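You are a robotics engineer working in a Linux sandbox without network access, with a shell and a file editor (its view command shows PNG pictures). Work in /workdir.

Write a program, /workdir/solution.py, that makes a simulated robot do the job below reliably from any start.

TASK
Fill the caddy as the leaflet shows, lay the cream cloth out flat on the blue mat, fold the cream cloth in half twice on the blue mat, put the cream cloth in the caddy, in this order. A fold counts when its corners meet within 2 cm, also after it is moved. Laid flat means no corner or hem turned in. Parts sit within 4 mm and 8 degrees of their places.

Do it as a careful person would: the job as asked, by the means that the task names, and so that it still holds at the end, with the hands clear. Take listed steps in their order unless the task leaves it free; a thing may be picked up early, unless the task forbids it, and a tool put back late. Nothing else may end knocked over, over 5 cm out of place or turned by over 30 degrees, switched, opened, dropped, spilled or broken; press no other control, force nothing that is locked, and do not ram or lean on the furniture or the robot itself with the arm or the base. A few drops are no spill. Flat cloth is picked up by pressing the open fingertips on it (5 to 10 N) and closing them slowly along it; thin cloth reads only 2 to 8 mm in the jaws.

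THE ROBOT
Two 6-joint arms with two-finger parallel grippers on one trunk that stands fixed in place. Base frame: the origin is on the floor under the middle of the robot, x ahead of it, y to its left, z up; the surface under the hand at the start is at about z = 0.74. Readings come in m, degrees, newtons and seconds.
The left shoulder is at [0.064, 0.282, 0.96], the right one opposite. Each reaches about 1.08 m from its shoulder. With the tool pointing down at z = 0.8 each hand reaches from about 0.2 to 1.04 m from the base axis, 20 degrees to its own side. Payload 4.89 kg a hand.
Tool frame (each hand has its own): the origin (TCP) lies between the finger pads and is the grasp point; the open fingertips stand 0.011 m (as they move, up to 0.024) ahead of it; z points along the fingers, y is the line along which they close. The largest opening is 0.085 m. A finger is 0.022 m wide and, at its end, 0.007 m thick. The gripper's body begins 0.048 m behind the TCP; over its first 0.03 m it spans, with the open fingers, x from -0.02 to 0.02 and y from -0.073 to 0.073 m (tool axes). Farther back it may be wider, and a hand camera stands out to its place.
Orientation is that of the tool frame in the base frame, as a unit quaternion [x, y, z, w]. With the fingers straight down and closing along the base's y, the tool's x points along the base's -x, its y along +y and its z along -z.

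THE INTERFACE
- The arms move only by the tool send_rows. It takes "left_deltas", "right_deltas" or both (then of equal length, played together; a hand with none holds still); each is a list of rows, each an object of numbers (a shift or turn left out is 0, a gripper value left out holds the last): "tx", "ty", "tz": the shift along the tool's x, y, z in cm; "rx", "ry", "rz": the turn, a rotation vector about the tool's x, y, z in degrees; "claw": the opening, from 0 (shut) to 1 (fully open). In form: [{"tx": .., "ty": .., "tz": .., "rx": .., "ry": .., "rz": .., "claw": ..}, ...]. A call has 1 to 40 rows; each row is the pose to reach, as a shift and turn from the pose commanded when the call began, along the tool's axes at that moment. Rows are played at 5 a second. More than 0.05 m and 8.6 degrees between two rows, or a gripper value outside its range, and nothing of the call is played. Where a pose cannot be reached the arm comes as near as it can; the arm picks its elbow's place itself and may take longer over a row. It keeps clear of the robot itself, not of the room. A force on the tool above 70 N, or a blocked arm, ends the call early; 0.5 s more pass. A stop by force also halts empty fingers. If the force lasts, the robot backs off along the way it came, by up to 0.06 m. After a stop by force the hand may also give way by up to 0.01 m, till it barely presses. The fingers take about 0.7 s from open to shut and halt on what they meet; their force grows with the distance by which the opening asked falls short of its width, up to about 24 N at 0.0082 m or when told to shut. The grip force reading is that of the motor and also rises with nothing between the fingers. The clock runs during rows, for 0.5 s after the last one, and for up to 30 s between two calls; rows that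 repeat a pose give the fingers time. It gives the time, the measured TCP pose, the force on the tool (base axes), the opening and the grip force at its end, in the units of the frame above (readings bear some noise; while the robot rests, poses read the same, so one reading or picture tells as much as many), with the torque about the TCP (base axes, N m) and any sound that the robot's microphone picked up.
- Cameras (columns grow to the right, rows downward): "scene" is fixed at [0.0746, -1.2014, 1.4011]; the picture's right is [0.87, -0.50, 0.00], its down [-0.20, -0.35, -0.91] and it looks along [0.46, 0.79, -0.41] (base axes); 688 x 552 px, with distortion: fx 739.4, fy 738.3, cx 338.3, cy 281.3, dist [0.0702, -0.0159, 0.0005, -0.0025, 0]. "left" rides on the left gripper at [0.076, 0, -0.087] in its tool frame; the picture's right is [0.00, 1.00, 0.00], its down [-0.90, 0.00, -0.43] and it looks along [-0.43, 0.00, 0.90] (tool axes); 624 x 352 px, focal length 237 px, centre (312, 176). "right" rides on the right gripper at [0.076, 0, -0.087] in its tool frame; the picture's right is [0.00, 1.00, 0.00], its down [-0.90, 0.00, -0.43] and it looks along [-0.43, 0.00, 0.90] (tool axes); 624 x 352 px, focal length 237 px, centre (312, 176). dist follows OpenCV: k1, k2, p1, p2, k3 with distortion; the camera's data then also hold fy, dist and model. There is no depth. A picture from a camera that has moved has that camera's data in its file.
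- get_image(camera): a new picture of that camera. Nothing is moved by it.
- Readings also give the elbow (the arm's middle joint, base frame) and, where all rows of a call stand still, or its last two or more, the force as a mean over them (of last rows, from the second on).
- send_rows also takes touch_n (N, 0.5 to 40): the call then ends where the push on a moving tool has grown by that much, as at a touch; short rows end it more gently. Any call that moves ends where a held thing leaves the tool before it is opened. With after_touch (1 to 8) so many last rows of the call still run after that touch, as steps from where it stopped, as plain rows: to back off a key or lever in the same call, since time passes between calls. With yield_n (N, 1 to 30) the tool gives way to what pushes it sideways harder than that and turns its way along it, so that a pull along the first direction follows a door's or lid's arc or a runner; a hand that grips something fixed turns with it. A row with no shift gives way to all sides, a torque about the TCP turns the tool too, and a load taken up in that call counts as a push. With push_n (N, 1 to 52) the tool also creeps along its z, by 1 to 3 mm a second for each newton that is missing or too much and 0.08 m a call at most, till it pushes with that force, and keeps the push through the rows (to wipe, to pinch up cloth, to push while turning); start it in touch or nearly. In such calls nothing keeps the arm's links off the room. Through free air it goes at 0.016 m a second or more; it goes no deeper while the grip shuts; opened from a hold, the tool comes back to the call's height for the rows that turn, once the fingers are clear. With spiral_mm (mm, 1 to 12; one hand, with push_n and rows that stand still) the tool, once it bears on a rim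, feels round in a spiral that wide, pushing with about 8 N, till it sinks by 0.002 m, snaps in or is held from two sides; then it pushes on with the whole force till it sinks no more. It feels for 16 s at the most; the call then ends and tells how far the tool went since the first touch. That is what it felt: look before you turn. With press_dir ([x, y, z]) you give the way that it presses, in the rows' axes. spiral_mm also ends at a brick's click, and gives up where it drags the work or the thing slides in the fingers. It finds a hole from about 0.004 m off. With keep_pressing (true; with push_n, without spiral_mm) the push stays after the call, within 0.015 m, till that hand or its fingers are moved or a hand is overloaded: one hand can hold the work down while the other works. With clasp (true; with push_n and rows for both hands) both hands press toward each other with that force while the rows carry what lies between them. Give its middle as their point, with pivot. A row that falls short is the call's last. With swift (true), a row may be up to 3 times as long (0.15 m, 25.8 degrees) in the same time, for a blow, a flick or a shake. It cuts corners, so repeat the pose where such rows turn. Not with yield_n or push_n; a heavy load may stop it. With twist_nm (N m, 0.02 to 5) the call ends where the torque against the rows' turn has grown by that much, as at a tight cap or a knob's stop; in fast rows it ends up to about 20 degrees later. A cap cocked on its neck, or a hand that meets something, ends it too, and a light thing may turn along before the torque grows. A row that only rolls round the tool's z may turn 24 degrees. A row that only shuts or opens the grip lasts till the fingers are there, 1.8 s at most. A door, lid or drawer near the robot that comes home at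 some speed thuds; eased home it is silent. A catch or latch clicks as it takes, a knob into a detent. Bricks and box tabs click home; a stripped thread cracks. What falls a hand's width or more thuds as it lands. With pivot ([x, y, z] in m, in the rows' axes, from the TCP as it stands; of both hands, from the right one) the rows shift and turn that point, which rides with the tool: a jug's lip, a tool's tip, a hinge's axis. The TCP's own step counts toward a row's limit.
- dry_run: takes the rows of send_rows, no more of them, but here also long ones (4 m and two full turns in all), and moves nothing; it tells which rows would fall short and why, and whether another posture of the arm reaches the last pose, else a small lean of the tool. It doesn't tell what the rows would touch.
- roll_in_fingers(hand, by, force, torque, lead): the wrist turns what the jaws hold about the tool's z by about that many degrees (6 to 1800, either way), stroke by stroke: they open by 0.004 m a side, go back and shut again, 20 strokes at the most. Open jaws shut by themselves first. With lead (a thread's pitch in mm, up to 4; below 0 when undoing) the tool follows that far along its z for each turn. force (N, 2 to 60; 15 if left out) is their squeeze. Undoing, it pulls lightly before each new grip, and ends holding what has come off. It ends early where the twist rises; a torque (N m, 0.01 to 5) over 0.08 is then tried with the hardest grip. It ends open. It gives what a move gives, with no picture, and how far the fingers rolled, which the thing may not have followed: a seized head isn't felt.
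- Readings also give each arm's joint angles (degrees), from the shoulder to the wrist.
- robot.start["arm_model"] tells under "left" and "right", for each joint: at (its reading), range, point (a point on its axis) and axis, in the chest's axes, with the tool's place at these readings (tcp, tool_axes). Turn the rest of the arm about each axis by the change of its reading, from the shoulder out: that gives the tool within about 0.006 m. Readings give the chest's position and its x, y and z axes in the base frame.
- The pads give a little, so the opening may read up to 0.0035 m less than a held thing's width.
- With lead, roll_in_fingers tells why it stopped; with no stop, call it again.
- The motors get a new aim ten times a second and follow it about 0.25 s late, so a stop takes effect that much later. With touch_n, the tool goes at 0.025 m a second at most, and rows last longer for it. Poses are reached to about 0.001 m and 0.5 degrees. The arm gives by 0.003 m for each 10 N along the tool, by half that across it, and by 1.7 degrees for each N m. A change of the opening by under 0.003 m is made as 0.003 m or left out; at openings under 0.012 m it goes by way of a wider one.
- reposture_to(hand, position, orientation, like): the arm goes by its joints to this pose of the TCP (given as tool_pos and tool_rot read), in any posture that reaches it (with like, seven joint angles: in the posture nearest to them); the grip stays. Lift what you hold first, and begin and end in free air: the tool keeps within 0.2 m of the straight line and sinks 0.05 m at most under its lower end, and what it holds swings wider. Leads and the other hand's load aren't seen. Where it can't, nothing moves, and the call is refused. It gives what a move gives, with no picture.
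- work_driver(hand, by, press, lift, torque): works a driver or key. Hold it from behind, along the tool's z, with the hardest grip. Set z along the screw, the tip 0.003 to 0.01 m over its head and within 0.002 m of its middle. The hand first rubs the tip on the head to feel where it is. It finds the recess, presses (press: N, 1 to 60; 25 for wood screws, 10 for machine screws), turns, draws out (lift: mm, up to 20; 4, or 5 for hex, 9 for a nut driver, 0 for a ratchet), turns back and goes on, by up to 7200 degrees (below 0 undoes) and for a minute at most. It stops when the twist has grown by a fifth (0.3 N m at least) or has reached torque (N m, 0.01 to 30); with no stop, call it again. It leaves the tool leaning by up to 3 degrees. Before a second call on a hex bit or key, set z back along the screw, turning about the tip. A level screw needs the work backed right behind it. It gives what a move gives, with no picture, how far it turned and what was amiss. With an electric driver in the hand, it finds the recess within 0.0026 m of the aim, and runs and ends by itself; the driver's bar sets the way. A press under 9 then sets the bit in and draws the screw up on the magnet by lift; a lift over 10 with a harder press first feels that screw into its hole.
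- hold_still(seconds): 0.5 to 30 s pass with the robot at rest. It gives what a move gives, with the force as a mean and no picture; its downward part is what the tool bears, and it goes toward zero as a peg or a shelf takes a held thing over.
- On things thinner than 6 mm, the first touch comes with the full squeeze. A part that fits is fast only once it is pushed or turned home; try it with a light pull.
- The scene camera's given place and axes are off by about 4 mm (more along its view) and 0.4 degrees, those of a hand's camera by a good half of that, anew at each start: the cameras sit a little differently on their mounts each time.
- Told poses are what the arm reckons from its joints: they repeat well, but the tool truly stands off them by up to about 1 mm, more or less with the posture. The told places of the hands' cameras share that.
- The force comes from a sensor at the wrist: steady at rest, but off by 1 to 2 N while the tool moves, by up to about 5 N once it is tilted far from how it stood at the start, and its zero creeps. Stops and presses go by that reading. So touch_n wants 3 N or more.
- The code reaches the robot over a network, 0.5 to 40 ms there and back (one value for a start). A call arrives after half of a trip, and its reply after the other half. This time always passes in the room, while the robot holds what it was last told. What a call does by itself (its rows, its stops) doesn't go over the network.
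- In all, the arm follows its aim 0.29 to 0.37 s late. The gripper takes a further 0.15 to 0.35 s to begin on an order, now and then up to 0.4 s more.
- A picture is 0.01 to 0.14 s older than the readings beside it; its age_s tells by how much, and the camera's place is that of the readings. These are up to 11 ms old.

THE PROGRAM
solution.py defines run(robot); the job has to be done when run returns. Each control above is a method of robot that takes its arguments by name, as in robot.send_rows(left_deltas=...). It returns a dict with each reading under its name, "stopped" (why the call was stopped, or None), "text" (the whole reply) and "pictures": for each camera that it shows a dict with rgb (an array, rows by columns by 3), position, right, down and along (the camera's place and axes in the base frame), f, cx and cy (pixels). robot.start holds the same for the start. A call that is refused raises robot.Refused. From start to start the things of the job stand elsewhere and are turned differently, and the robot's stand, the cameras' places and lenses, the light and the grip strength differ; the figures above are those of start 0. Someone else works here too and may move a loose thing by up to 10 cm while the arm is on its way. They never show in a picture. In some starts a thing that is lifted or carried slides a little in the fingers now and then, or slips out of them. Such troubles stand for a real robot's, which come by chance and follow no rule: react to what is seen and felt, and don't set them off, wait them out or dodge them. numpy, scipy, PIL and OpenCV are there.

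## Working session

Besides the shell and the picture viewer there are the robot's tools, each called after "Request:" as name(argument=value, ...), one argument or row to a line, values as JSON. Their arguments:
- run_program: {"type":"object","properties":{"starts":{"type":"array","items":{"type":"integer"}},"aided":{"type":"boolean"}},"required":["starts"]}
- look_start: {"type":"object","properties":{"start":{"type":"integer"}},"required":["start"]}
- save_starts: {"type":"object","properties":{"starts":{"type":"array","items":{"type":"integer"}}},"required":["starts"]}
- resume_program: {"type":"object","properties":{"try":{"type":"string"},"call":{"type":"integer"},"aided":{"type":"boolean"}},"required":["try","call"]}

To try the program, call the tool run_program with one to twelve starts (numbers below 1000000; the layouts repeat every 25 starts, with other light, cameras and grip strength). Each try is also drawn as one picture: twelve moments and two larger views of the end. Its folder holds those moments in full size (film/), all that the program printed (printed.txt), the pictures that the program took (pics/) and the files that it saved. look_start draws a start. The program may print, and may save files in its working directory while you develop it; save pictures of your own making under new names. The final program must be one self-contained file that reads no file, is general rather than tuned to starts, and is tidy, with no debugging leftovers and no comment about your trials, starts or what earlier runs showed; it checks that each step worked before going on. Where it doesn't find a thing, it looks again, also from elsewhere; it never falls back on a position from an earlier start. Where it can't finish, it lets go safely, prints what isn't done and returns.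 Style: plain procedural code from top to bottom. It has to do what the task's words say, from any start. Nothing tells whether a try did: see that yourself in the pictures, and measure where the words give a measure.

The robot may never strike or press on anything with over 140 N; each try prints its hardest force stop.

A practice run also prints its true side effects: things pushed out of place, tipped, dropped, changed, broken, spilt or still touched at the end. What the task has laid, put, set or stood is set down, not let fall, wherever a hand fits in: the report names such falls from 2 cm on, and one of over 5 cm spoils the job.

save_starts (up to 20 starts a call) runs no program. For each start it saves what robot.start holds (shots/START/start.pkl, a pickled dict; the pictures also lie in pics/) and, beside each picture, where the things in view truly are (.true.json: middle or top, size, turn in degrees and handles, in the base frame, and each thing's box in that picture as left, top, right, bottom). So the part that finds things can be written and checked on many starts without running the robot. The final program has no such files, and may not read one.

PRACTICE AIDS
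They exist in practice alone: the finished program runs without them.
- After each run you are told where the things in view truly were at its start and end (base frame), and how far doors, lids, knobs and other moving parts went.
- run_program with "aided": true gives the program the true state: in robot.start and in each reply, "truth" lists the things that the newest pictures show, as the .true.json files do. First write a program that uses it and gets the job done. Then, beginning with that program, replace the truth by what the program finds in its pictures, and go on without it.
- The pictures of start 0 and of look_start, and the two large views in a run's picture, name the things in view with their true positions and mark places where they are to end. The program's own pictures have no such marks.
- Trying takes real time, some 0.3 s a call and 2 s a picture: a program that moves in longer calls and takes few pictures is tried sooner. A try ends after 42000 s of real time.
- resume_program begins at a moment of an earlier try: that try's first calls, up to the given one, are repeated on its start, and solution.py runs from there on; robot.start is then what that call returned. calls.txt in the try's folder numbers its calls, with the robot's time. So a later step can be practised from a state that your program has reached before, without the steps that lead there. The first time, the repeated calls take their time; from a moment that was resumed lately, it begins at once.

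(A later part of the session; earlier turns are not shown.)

```bash
cd /workdir; wc -l src/*.py dev/*.py
```

```text
    99 src/10_head.py
   244 src/20_vision.py
   167 src/30_findparts.py
    41 src/35_findcloth.py
   152 src/40_motion.py
   354 src/50_parts.py
   302 src/60_cloth.py
    14 src/90_run.py
   289 dev/60_cloth_old.py
   352 dev/base.py
    15 dev/build.py
    17 dev/c1.py
    24 dev/c2.py
    33 dev/colstat.py
    10 dev/crop.py
    66 dev/devlog.py
    17 dev/e1.py
    55 dev/e10.py
    44 dev/e11.py
    14 dev/e12.py
    24 dev/e13.py
    46 dev/e14.py
    27 dev/e15.py
    27 dev/e16.py
    20 dev/e17.py
    57 dev/e18.py
    53 dev/e19.py
    29 dev/e2.py
    98 dev/e20.py
    20 dev/e21.py
    32 dev/e3.py
    25 dev/e4.py
    18 dev/e5.py
    29 dev/e6.py
    29 dev/e7.py
    38 dev/e8.py
    72 dev/e9.py
    30 dev/lib.py
     7 dev/pic.py
    32 dev/r1.py
    13 dev/sheet.py
    25 dev/t1.py
    18 dev/t10.py
    10 dev/t11.py
    12 dev/t12.py
    12 dev/t13.py
    13 dev/t14.py
    12 dev/t15.py
    10 dev/t16.py
    12 dev/t17.py
    16 dev/t18.py
     7 dev/t19.py
    39 dev/t2.py
    13 dev/t20.py
    15 dev/t21.py
     6 dev/t22.py
    10 dev/t23.py
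    11 dev/t24.py
    24 dev/t3.py
     9 dev/t4.py
    11 dev/t5.py
     6 dev/t6.py
     9 dev/t7.py
     9 dev/t8.py
    38 dev/t9.py
     4 dev/vs.py
    58 dev/z1.py
    25 dev/z2.py
    86 dev/z3.py
    25 dev/z4.py
  3580 total
```

```bash
cd /workdir; cat src/10_head.py src/40_motion.py src/60_cloth.py src/90_run.py
```

```text
"""Fills the ironing caddy, lays the cloth flat on the mat, folds it twice and puts it in the caddy."""
from collections import namedtuple

import cv2
import numpy as np
from scipy.optimize import least_squares
from scipy.spatial.transform import Rotation as Rot

UP = np.array([0.0, 0.0, 1.0])
TABLE_Z, MAT_Z = 0.740, 0.744
MAT_HALF = np.array([0.18, 0.21])
CLOTH_SIZE = np.array([0.282, 0.340])
LEAFLET_HALF, LEAFLET_SLOPE = 0.21, np.array([0.45, 0.0, 0.893])
FULL_OPEN, PINCH, OVERHANG = 0.085, 0.034, 0.014
HANDS = {'left': 1, 'right': -1}

# The caddy, from the middle of its underside.
CADDY_HALF = np.array([0.15, 0.13])
RIM_Z, FLOOR_Z, PEG_Z = 0.035, 0.005, 0.0637
BIN_MIDDLE = np.array([-0.037, 0.0, FLOOR_Z])
BIN_HALF = np.array([0.107, 0.124])
HOLES = [((0.108, 0.094, RIM_Z), 0.022), ((0.108, 0.034, RIM_Z), 0.013), ((0.108, -0.028, RIM_Z), 0.018)]
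PEG, PEG_RADIUS = np.array([0.111, -0.0914, 0.0]), 0.0153

# A part is a body of revolution made of convex pieces, each a list of (height, radius) in mm.
# grip: height of the TCP on it; seat: its foot's place in the caddy; mouth: the height at which it enters.
Part = namedtuple('Part', 'name colours pieces height radius grip seat mouth')
PARTS = BOTTLE, STICK, BRUSH, ROLL, STOPPER = [
    Part('starch bottle', ('blue', 'white'),
         [[(0, 20.7), (84.8, 20.8), (89.8, 19.2), (100, 12)], [(104, 13.3), (124.5, 13.3), (126, 12)]],
         0.126, 0.021, 0.084, (0.108, 0.094, FLOOR_Z), RIM_Z),
    Part('stain stick', ('yellow',), [[(0, 10), (1.8, 11.7), (63, 11.7)], [(63, 12.2), (90.7, 12.2), (92.2, 10.7)]],
         0.092, 0.012, 0.075, (0.108, 0.034, FLOOR_Z), RIM_Z),
    Part('clothes brush', ('brown', 'dark'),
         [[(0, 13), (3.6, 16.5), (32, 16.5), (45, 11.7)], [(45, 11.7), (62, 11.7)],
          [(62, 11.7), (72.6, 17.8), (81.8, 17.8)], [(81.8, 17.2), (105.6, 20.4)]],
         0.106, 0.020, 0.085, (0.108, -0.028, FLOOR_Z), RIM_Z),
    Part('lint roll', ('green',), [[(0, 23), (100, 23)], [(99.5, 16), (99.6, 16)]],
         0.100, 0.023, 0.080, PEG + UP * FLOOR_Z, PEG_Z),
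    Part('stopper', ('orange',), [[(0, 14), (14, 14)], [(14, 23.5), (23.5, 23.5), (25, 22)]],
         0.025, 0.0235, 0.036, PEG + UP * (FLOOR_Z + 0.086), FLOOR_Z + 0.100),
]
ROLL_GRIP = 0.0405  # The roll is a soft tube: squeezed harder than to this opening, it no longer fits its peg.

# Means and spreads of log(red/green), log(blue/green) and log brightness relative to the table's.
COLOURS = {
    'table': ((0.42, -0.10, 0.0), (0.07, 0.07, 0.45)),
    'mat': ((-0.20, 0.18, 0.0), (0.06, 0.06, 0.45)),
    'cloth': ((0.05, -0.17, 0.6), (0.05, 0.05, 0.40)),
    'white': ((0.02, -0.06, 0.7), (0.05, 0.05, 0.40)),
    'dark': ((0.02, -0.05, -0.8), (0.07, 0.09, 0.55)),
    'blue': ((-0.50, 0.40, -0.2), (0.13, 0.10, 0.45)),
    'yellow': ((0.26, -1.35, -0.1), (0.10, 0.38, 0.50)),
    'brown': ((0.47, -0.46, -0.7), (0.10, 0.13, 0.40)),
    'green': ((-0.37, -0.30, -0.1), (0.10, 0.10, 0.60)),
    'orange': ((0.70, -0.80, 0.1), (0.12, 0.20, 0.45)),
}

# What the program has learnt so far: the robot, its last reply, the cameras' corrections, mat and caddy.
S = {}


class Trouble(Exception):
    """A step did not work; the message says how."""


# ---------------------------------------------------------------- geometry

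def unit(v):
    v = np.asarray(v, float)
    return v / np.linalg.norm(v)


def at(xy, z):
    return np.array([xy[0], xy[1], z], float)


def turn(axis, degrees):
    return Rot.from_euler(axis, degrees, degrees=True)


def down(yaw=0.0, lean=0.0, roll=0.0):
    """Fingers down, closing along y; lean points them toward +x, roll toward +y, then yaw turns all that."""
    return turn('z', yaw) * turn('x', roll) * turn('y', 180 - lean)


def ahead(opening):
    """How far the fingertips stand ahead of the TCP."""
    return 0.024 - 0.013 * (opening / FULL_OPEN) ** 2.6


def heading(v):
    return np.degrees(np.arctan2(v[1], v[0]))


def grid(*axes):
    return np.stack(np.meshgrid(*axes, indexing='ij'), -1)




# ---------------------------------------------------------------- moving

def reading(hand, name):
    return np.array(S['now'][f'{hand}_{name}'], float)


def pose(hand):
    return reading(hand, 'tool_pos'), Rot.from_quat(reading(hand, 'tool_rot'))


def width(hand):
    return float(reading(hand, 'gripper_width'))


def play(paths, **options):
    """Plays rows of (place, rotation, opening) for one or both hands. Tells whether it ended on a touch."""
    count = max(len(path) for path in paths.values())
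    for first in range(0, count, 40):
        for hand, path in paths.items():
            tcp, axes = pose(hand)
            options[hand + '_deltas'] = rows = []
            for k in range(first, min(first + 40, count)):
                place, rot, opening = path[min(k, len(path) - 1)]
                place = within_reach(hand, place, rot, 0)
                numbers = *axes.inv().apply(place - tcp) * 100, *(axes.inv() * rot).as_rotvec(degrees=True)
                rows.append(dict(zip(('tx', 'ty', 'tz', 'rx', 'ry', 'rz'), map(float, numbers))))
                if opening is not None:
                    rows[-1]['claw'] = float(np.clip(opening / FULL_OPEN, 0, 1))
        try:
            S['now'] = S['robot'].send_rows(**options)
        except S['robot'].Refused as refusal:
            raise Trouble(f'a move was refused: {refusal}')
        stopped = S['now']['stopped']
        if stopped and 'as much as was asked' in stopped:
            return True
        if stopped:
            raise Trouble(stopped)
    return False


def move(goals, step=0.045, **options):
    """Takes one or both hands along straight lines through lists of (place, rotation, opening).

    None keeps a value. Tells whether the move ended on a touch."""
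    paths = {hand: [(*pose(hand), None)] for hand in goals}
    for k in range(max(len(way) for way in goals.values())):
        legs = {}
        for hand, way in goals.items():
            (start, before, _), (place, rot, opening) = paths[hand][-1], way[min(k, len(way) - 1)]
            turns = [(down().inv() * r).as_rotvec(degrees=True) for r in (before, before if rot is None else rot)]
            legs[hand] = np.array([start, start if place is None else place]), np.array(turns), opening
        count = 1 + int(max(max(np.linalg.norm(places[1] - places[0]) / step, np.linalg.norm(turns[1] - turns[0]) / 8)
                            for places, turns, _ in legs.values()))
        for hand, (places, turns, opening) in legs.items():
            paths[hand] += [(place, down() * Rot.from_rotvec(twist, degrees=True), opening) for place, twist
                            in zip(np.linspace(*places, count + 1)[1:], np.linspace(*turns, count + 1)[1:])]
    if play({hand: path[1:] for hand, path in paths.items()}, **options):
        return True
    for hand, path in paths.items():
        miss = (pose(hand)[0] - path[-1][0])[:2 if 'push_n' in options else 3]
        if np.linalg.norm(miss) > 0.012:
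            log('short', hand, miss, ' '.join(l for l in S['now']['text'].splitlines() if not l.startswith(('left_','right_','chest','time')) or 'joint' in l)[:700])
            raise Trouble(f'the {hand} hand fell short of its goal')
    return False


def stay(hand, opening, rows=3):
    return [(*pose(hand), opening)] * rows


def way_to(hand, place, rot, opening, height=0.94):
    """Waypoints that lead up, across in front of the leaflet, and down to a pose."""
    start = pose(hand)[0]
    if np.linalg.norm((place - start)[:2]) < 0.02 and (pose(hand)[1].inv() * rot).magnitude() < 0.1:
        return [(place, rot, opening)]
    first, last = (at(p, max(p[2], height)) for p in (start, place))
    front = S['mat'][0] + 0.16 if 'mat' in S else np.inf
    before, after = (np.minimum(p, (front, np.inf, np.inf)) for p in (first, last))
    return [(first, None, None), (before, None, opening), (after, rot, opening), (last, rot, opening),
            (place, rot, opening)]


def send(hand, place, rot, opening=FULL_OPEN):
    """Takes a hand to a pose and the other one out of its way."""
    other = 'left' if hand == 'right' else 'right'
    goals = {hand: way_to(hand, place, rot, opening)}
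    side = HANDS[other]
    if side * (pose(other)[0][1] - place[1]) < 0.33 or pose(other)[0][2] < 0.92:
        y = side * max(side * pose(other)[0][1], side * place[1] + 0.36)
        goals[other] = way_to(other, np.array([0.56, np.clip(y, -0.62, 0.52), 0.98]), down(), FULL_OPEN)
    move(goals)


def look(hand):
    reply = S['robot'].get_image(camera=hand)
    dump(hand, reply)  # DEV
    return prepared(reply['pictures'][hand], width(hand), S['mount'][hand])


def look_from(hand, place, rot):
    send(hand, within_reach(hand, place, rot), rot)
    return look(hand)


def reach_left(hand, place, rot):
    """By how much the arm could stretch further at this pose; below 0 where it is out of reach."""
    side, fingers = HANDS[hand], rot.apply(UP)
    wrist = place - 0.242 * fingers - (0.06, 0.42 * side, 0.96)
    bearing = np.arctan2(wrist[1], wrist[0]) + side * np.arcsin(0.133 / max(np.hypot(*wrist[:2]), 0.14))
    across = np.array([-np.sin(bearing), np.cos(bearing), 0])
    return 0.817 - np.linalg.norm(wrist - across * (wrist @ across) - 0.1 * unit(np.cross(fingers, across)))


def within_reach(hand, place, rot, spare=0.008):
    """The place, drawn in toward the arm as far as it has to be."""
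    for _ in range(10):
        lack = spare - reach_left(hand, place, rot)
        if lack <= 0:
            break
        place = place - (lack + 0.0005) * unit(at(place[:2] - (0.06, 0.42 * HANDS[hand]), 0))
    return place


def hand_points(opening):
    """Points on the outside of the fingers, the gripper's body and the camera, in the tool's axes."""
    half = opening / 2
    flank = [(half, ahead(opening)), (half + 0.008, ahead(opening)), (half + 0.016, -0.015), (half + 0.03, -0.035),
             (0.073, -0.05), (0.06, -0.09)]
    return np.array([(x, side * y, z) for side in (-1, 1) for x in (-0.011, 0.011) for y, z in flank]
                    + [(x, 0, z) for x in (-0.04, 0.04) for z in (-0.08, -0.14, -0.2)]
                    + [(x, y, z) for x, z in ((0.06, -0.08), (0.095, -0.075)) for y in (-0.025, 0, 0.025)])


def clearance(points, skip=None):
    """How far the nearest of the points is from the leaflet, the caddy, a heap of cloth and the parts but skip."""
    points = points.reshape(-1, 3)
    place, rot = S['caddy']
    local = rot.inv().apply(points - place)
    outside = (np.abs(local[:, :2]) - CADDY_HALF).max(1)
    inside = (BIN_HALF - np.abs(local - BIN_MIDDLE)[:, :2]).min(1)
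    gaps = [from_leaflet(points), np.max([outside, inside, local[:, 2] - RIM_Z], 0).min()]
    if area_of(S['cloth']) < 0.7 * CLOTH_SIZE.prod():
        low, high = at(S['cloth'].min(0), 0), at(S['cloth'].max(0), TABLE_Z + 0.05)
        gaps.append(np.maximum(low - points, points - high).max(1).min())
    for part in PARTS:
        if part is not skip and part.name in S['parts']:
            place, rot = S['parts'][part.name]
            x, y, z = rot.inv().apply(points - place).T
            gaps.append(np.max([np.hypot(x, y) - part.radius, z - part.height, -z], 0).min())
    return min(gaps)


# ---------------------------------------------------------------- handling cloth

def fingertips(hand, tip, rot, opening):
    """The waypoint that sets the fingertips down on a place. The hand tilts in the pads' plane if it has to reach."""
    ways = []
    for tilt in (0, 5, -5, 10, -10, 15, -15, 20, -20, 25, -25, 30, -30, 35, -35):
        axes = rot * turn('y', tilt)
        place = tip - axes.apply(UP * ahead(opening)) + UP * 0.011 * abs(axes.apply((1, 0, 0))[2])
        ways.append((min(reach_left(hand, place, axes), 0.012), place, axes))
    return *max(ways, key=lambda way: way[0])[1:], opening


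def tip_of(hand):
    tcp, axes = pose(hand)
    return tcp + axes.apply(UP * ahead(width(hand)))


def cloth_floor(xy):
    """The height of flat cloth under a fingertip at this place."""
    return 0.001 + (MAT_Z if on_mat(xy, 0.012) else TABLE_Z)


def press(spots, opening, force):
    """Presses fingertips on the cloth; spots gives a place and a rotation for each hand."""
    goals = {hand: fingertips(hand, at(xy, cloth_floor(xy)), rot, opening) for hand, (xy, rot) in spots.items()}
    move({hand: [(place + UP * rise, rot, opening) for rise in (0.04, 0.012, 0.003)]
          for hand, (place, rot, _) in goals.items()})
    for _ in range(6):
        play({hand: stay(hand, opening) for hand in spots}, push_n=force)
        if all(reading(hand, 'contact_force')[2] > 0.6 * force for hand in spots):
            return
    raise Trouble('the fingertips did not meet the cloth')


def holds_cloth(hand):
    return 0.0008 < width(hand) < 0.014 and reading(hand, 'finger_force') > 1.5


def check_hold(hands):
    if not all(holds_cloth(hand) for hand in hands):
        raise Trouble('the cloth is not in the fingers')


def pinch(spots):
    """Pinches up a ridge of cloth with each hand."""
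    press(spots, PINCH, 7)
    play({hand: sum((stay(hand, opening, 1) for opening in (0.027, 0.020, 0.0135)), []) + stay(hand, 0.007, 4)
          for hand in spots}, push_n=7)
    log('  7mm', [(width(h), reading(h, 'finger_force')) for h in spots])
    play({hand: stay(hand, 0, 1) for hand in spots})
    log('  pinched', [(width(h), reading(h, 'finger_force')) for h in spots])
    play({hand: [(pose(hand)[0] + UP * 0.003, pose(hand)[1], 0)] * 6 for hand in spots})
    log('  eased', [(width(h), reading(h, 'finger_force'), reading(h, 'contact_force')[2]) for h in spots])
    check_hold(spots)


def drag(spots, shifts, force=4):
    """Presses shut fingertips on the cloth and draws them along, but never from the table against the mat's edge."""
    press({hand: (xy, fingertips(hand, at(xy + shifts[hand], TABLE_Z), rot, 0)[1]) for hand, (xy, rot) in spots.items()},
          0, force)
    goals = {}
    for hand in spots:
        way = np.linspace(0, 1, 30)[:, None] * at(shifts[hand], 0)
        blocked = on_mat(tip_of(hand) + way, 0.013) & ~on_mat(tip_of(hand), 0.009)
        goals[hand] = [(pose(hand)[0] + way[max(np.argmax(blocked) - 1, 0) if blocked.any() else -1], None, None)]
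    move(goals, step=0.008, push_n=force)
    move({hand: [(pose(hand)[0] + UP * 0.04, None, None)] for hand in spots})


def side_by_side(x, y, z, spread, lean=0.0, opening=0.0):
    """Waypoints for both hands, closing along x with their cameras outward."""
    return {hand: fingertips(hand, np.array([x, y + side * spread / 2, z]), turn('y', -lean) * down(-90 * side), opening)
            for hand, side in HANDS.items()}


def together(*stages, **options):
    """Takes the hands through stages, each of which holds a waypoint for each hand."""
    return move({hand: [stage[hand] for stage in stages] for hand in stages[0]}, **options)


def see_cloth(middle):
    """The cloth's outline from both hands' cameras."""
    views = side_by_side(middle[0], middle[1], 0.93, 0.2, opening=FULL_OPEN)
    move({hand: way_to(hand, *view) for hand, view in views.items()})
    outline = cloth_outline(*[look(hand) for hand in HANDS])
    if outline is None:
        raise Trouble('the cloth is not where it was')
    S['cloth'] = outline
    log('  cloth', area_of(outline), cloth_report(corners_of(outline)))
    return outline


# ---------------------------------------------------------------- laying the cloth flat

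def stretch(outline):
    """Draws the far corners of a crumpled cloth away from the rest and from each other."""
    corners = corners_of(outline)
    x = corners[[0, 3], 0].mean() + CLOTH_SIZE[0]
    y = S['mat'][1] - CLOTH_SIZE[1] / 2 if on_mat(corners[1:3], -0.02).all() else corners[1, 1] + 0.005
    goals = {'right': (x, y), 'left': (x, y + CLOTH_SIZE[1])}
    starts = {'right': corners[1], 'left': corners[2]}
    drag({hand: (starts[hand] - (0.014, 0.02 * side), down(-90 * side)) for hand, side in HANDS.items()},
         {hand: goals[hand] - starts[hand] for hand in HANDS}, 6)


def lay_out(outline):
    """Hangs the cloth from its far corners and draws it onto the mat."""
    inset = 0.045
    _, right, left, _ = corners_of(outline)
    along = unit(left - right)
    outward = np.array([along[1], -along[0]])
    spots, full = {}, CLOTH_SIZE[1] - 0.003
    for (hand, side), corner in zip(HANDS.items(), (left, right)):
        for margin in (0.024, 0.03, 0.018, 0.036, 0.042, 0.048, 0.054):
            spots[hand] = corner - outward * inset - along * side * margin, down(heading(outward) - 90 * side)
            if on_mat(spots[hand][0], 0.014) == on_mat(spots[hand][0], -0.006):
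                break
        full -= margin
    pinch(spots)
    (x, y), spread = np.mean([tip_of(hand) for hand in HANDS], 0)[:2], np.linalg.norm(tip_of('left') - tip_of('right'))
    hang, flap = CLOTH_SIZE[0] - inset - PINCH / 2, inset - PINCH / 2
    near, middle = S['mat'][:2] - (MAT_HALF[0] + 0.005, 0)
    together({hand: (pose(hand)[0] + UP * 0.03, None, 0) for hand in HANDS},
             side_by_side(x - 0.06, y, 0.77 + hang, min(spread, full)),
             side_by_side(near - 0.03, middle, 0.77 + hang, full), step=0.035)
    log('  hang', cloth_report())
    check_hold(HANDS)
    end = near + hang + 0.01
    together(*[side_by_side(x, middle, z, full, lean) for x, z, lean in
               ((near - 0.02, MAT_Z + hang, 0), (end - 0.07, 0.805, 10), (end, 0.805, 25))], step=0.025)
    together(side_by_side(end - 0.025, middle, MAT_Z + flap, full, 25), side_by_side(end - 0.045, middle, 0.754, full, 10),
             step=0.01)
    move({hand: stay(hand, 0.03) + [(pose(hand)[0] + UP * 0.06, None, None)] for hand in HANDS})


def smooth(outline):
    """Draws the far corners outward, which opens the pinched ridges."""
    corners = corners_of(outline)
    spots, shifts, slack = {}, {}, CLOTH_SIZE[1] - (corners[2, 1] - corners[1, 1])
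    for (hand, side), corner in zip(HANDS.items(), corners[[2, 1]]):
        edge = edge_at(outline, corner - (0.05, side * 0.022), np.array([1.0, 0]))
        spots[hand] = edge - (0.012, 0), down(-90 * side)
        goal = max(corners[[0, 3], 0].max() + CLOTH_SIZE[0] + 0.005, S['mat'][0] + 0.125)
        shifts[hand] = np.array([goal - edge[0], side * min(0.005 + slack / 2, 0.02)])
    drag(spots, shifts)


def is_flat(outline):
    corners = corners_of(outline)
    sides = np.linalg.norm(corners - np.roll(corners, 1, 0), axis=1)
    log('  sides', sides * 1000)
    return (np.abs(sides - np.tile(CLOTH_SIZE[::-1], 2)) < 0.009).all() and area_of(outline) > 0.92 * CLOTH_SIZE.prod()


def lay_flat():
    locate_cloth()
    outline = see_cloth(S['cloth'].mean(0) + (0.03, 0))
    for _ in range(2):
        if area_of(outline) < 0.65 * CLOTH_SIZE.prod():
            stretch(outline)
            outline = see_cloth(outline.mean(0) + (0.05, 0.04))
        lay_out(outline)
        outline = see_cloth(S['mat'])
        for _ in range(3):
            smooth(outline)
            outline = see_cloth(S['mat'])
            if is_flat(outline):
                return outline
    raise Trouble('the cloth does not lie flat')


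# ---------------------------------------------------------------- folding the cloth

def first_fold(outline):
    """Lifts the cloth by the line between its stripes and lays it down doubled, its near end just over the table's edge."""
    corners = corners_of(outline)
    middle = corners.mean(0)
    along = unit(corners[1:3].mean(0) - middle)
    ends = [edge_at(outline, middle, sign * along) - sign * 0.018 * along for sign in (-1, 1)]
    hands = sorted(HANDS, key=lambda hand: reach_left(hand, at(ends[1], 0.8), down()))
    together({hand: fingertips(hand, at(end + (0, 0.1 * HANDS[hand]), 0.9), down(), PINCH) for hand, end in zip(hands, ends)})
    pinch({hand: (end, down(heading(along))) for hand, end in zip(hands, ends)})
    log('  mid', hands, cloth_report(), [tip_of(h) - S['mat'] for h in hands])
    hang, spread = (CLOTH_SIZE[1] - PINCH) / 2, np.linalg.norm(tip_of('left') - tip_of('right'))
    start = np.clip(0, S['mat'][1] - 0.1, S['mat'][1] + 0.1) - 0.1
    end = start + hang + 0.02

    def crease_at(y, z, roll=0, opening=0.0):
        near = np.array([S['edge'] + 0.018 - OVERHANG, y, z])
        return {hand: fingertips(hand, tip, down(0, 0, roll), opening)
                for hand, tip in zip(hands, (near, near + turn('z', 1.5).apply((spread, 0, 0))))}

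    together({hand: fingertips(hand, at(tip_of(hand), 0.76 + hang), down(), 0) for hand in hands},
             crease_at(start - 0.03, 0.76 + hang), step=0.03)
    log('  hang', cloth_report())
    check_hold(HANDS)
    together(crease_at(start - 0.01, MAT_Z + hang), crease_at(end - 0.05, 0.79, -15), crease_at(end, 0.753, -30), step=0.015)
    log('  laid', cloth_report())
    together(*[crease_at(y, z, roll, 0.015) for y, z, roll in
               [(end, 0.753, -30)] * 2 + [(end + 0.03, 0.78, -30), (end + 0.03, 0.82, -20)]], step=0.015)
    move({hand: [(at(pose(hand)[0] + (0, 0.12 * side, 0), 0.94), None, None)] for hand, side in HANDS.items()})
    return see_cloth((S['edge'] + 0.125, end - hang / 2))


def flatwise(tips, z, lean, opening=0.0):
    """Waypoints for both hands side by side, with the nearer finger's tip at each hand's place."""
    ways = {}
    for hand, side in HANDS.items():
        rot = turn('y', -lean) * turn('x', -6 * side) * down(-90 * side)
        ways[hand] = at(tips[hand], z) + rot.apply((0, side * opening / 2, -ahead(opening))), rot, opening
    return ways


def second_fold(outline):
    """Takes the doubled cloth's overhanging end by its faces and turns it over onto the far end."""
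    near, far = corners_of(outline)[:2]
    crease = edge_at(outline, near + (0.03, 0.08), np.array([0, 1.0]))
    lean, advance = 42, 0.008

    def end_at(x):
        return {'right': np.array([S['edge'] + x, near[1] + 0.017]), 'left': np.array([S['edge'] + x, crease[1] - 0.018])}

    apart = {hand: tip + (0, 0.04 * HANDS[hand]) for hand, tip in end_at(-0.05).items()}
    together(flatwise(apart, 0.84, 20, 0.07), *[flatwise(end_at(-0.03), z, lean, 0.07) for z in (0.76, 0.714)])
    together(*[flatwise(end_at(-0.003), 0.714, lean, 0.07)] * 2, step=0.012)
    look('right')  # DEV
    together(flatwise(end_at(-0.003), 0.732, lean, 0.055), flatwise(end_at(-0.003), 0.748, lean, 0.04),
             *[flatwise(end_at(advance), 0.749, lean, opening) for opening in (0.04, 0.03, 0.02, 0.01, 0.006, 0.006, 0.006)],
             step=0.008)
    play({hand: stay(hand, 0, 1) for hand in HANDS})
    log('  gripped', [(width(h), reading(h, 'finger_force'), reading(h, 'contact_force')) for h in HANDS], cloth_report())
    check_hold(HANDS)

    def turned_over(degrees, far):
        along = unit(far - near)
        fold, sweep = far - along * (CLOTH_SIZE[0] / 2 + S['V2']), np.radians(degrees)
        tips = {hand: tip + along * ((fold - tip) @ along) * (1 - np.cos(sweep)) for hand, tip in end_at(advance).items()}
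        return flatwise(tips, 0.749 + 0.004 * degrees / 180 + 0.09 * np.sin(sweep), lean - 67 * degrees / 180)

    together(*[turned_over(degrees, far) for degrees in range(15, 151, 15)], step=0.02)
    seen = cloth_outline(look('right'))
    if seen is not None:
        far = seen[np.argmax(seen @ (1, -1) - (np.linalg.norm(seen - far, axis=1) > 0.03))]
    log('  nearly', (far - S['mat'][:2]) * 1000, cloth_report())
    together(turned_over(165, far), turned_over(180, far), step=0.01)
    log('  placed', tip_of('right') - S['mat'], cloth_report())
    move({hand: [(pose(hand)[0] + shift, None, 0.015) for shift in [(0, 0, 0.002)] * 3 + [(0.02, 0, 0.03), (0.02, 0, 0.07)]]
          for hand in HANDS}, step=0.015)
    return see_cloth(far + (-0.07, 0.085))


# ---------------------------------------------------------------- putting the cloth in the caddy

def gather_end(edge):
    """Takes all layers at the folded cloth's end: one finger stands on the cloth, the other pushes the edges up to it."""
    gap, roll = 0.06, 2
    press({'right': (edge + (0, gap / 2 - 0.006), down(0, 0, roll))}, gap, 8)
    for _ in range(4):
        force, torque = reading('right', 'contact_force'), reading('right', 'torque')
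        lopsided = (torque[0] - 0.02 * force[1]) / force[2] / (gap / 2 + 0.003)
        log('  lopsided', roll, lopsided)
        if abs(lopsided) < 0.5:
            break
        roll += np.sign(lopsided)
        play({'right': [(pose('right')[0], down(0, 0, roll), gap)] * 4}, push_n=8)
    tcp, axes = pose('right')
    play({'right': [(tcp + (0, (gap - opening) / 2, 0), axes, opening)
                    for opening in np.r_[np.linspace(gap, 0.016, 6)[1:], 0.016, 0.016]]}, push_n=8)
    play({'right': [(pose('right')[0] + (0, 0.002, 0), axes, 0.009)] * 4}, push_n=4)
    log('  9mm', width('right'), reading('right', 'finger_force'))
    play({'right': stay('right', 0, 1)})
    log('  gathered', width('right'), reading('right', 'finger_force'), cloth_report())
    check_hold(['right'])


def stow(outline):
    """Draws the folded cloth by its end over the caddy's wall and lays it in the bin."""
    corners = corners_of(outline)
    inset = S['V3']  # DEV
    edge = edge_at(outline, np.array([corners[1, 0] - inset, corners[:, 1].mean()]), np.array([0, -1.0]))
    send('right', at(edge, 0.86), down(), 0.06)
    gather_end(edge)
    place, rot = S['caddy']
    middle = place + rot.apply(BIN_MIDDLE)

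    def over_bin(y, z, roll=0, opening=0.0):
        return fingertips('right', at(middle + rot.apply((0.06 - inset, y, 0)), z), rot * down(0, 0, roll), opening)

    move({'right': [(pose('right')[0] + (0, -0.01, 0.024), None, 0), over_bin(0.17, 0.81, 10), over_bin(0.10, 0.81, 10),
                    over_bin(0.03, 0.79, 10)]}, step=0.015)
    log('  over', cloth_report())
    check_hold(['right'])
    z, end = 0.757, -0.06
    move({'right': [over_bin(-0.02, 0.775, 10), over_bin(end, z)]}, step=0.015)
    log('  laid', width('right'), reading('right', 'finger_force'), cloth_report())
    move({'right': [over_bin(end, z, 0, 0.016)] * 2
          + [over_bin(end + 0.008 - opening / 2, z, 0, opening) for opening in (0.026, 0.036, 0.046, 0.056, 0.056)]
          + [over_bin(end - 0.02, z, 0, 0.056) for z in (0.79, 0.85)]}, step=0.015)
    look_from('right', middle + (0.02, 0, 0.17), down(0, -20))
    log('  END', cloth_report())


# ---------------------------------------------------------------- the job

def run(robot):
    S.clear()
    S.update(robot=robot, now=robot.start, mount={hand: np.zeros(6) for hand in HANDS}, parts={}, filled=0)
    try:
        survey()
        fill_caddy()
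        lay_flat()
    except Trouble as trouble:
        log('GAVE UP', trouble)
        print('Not done:', trouble)
```

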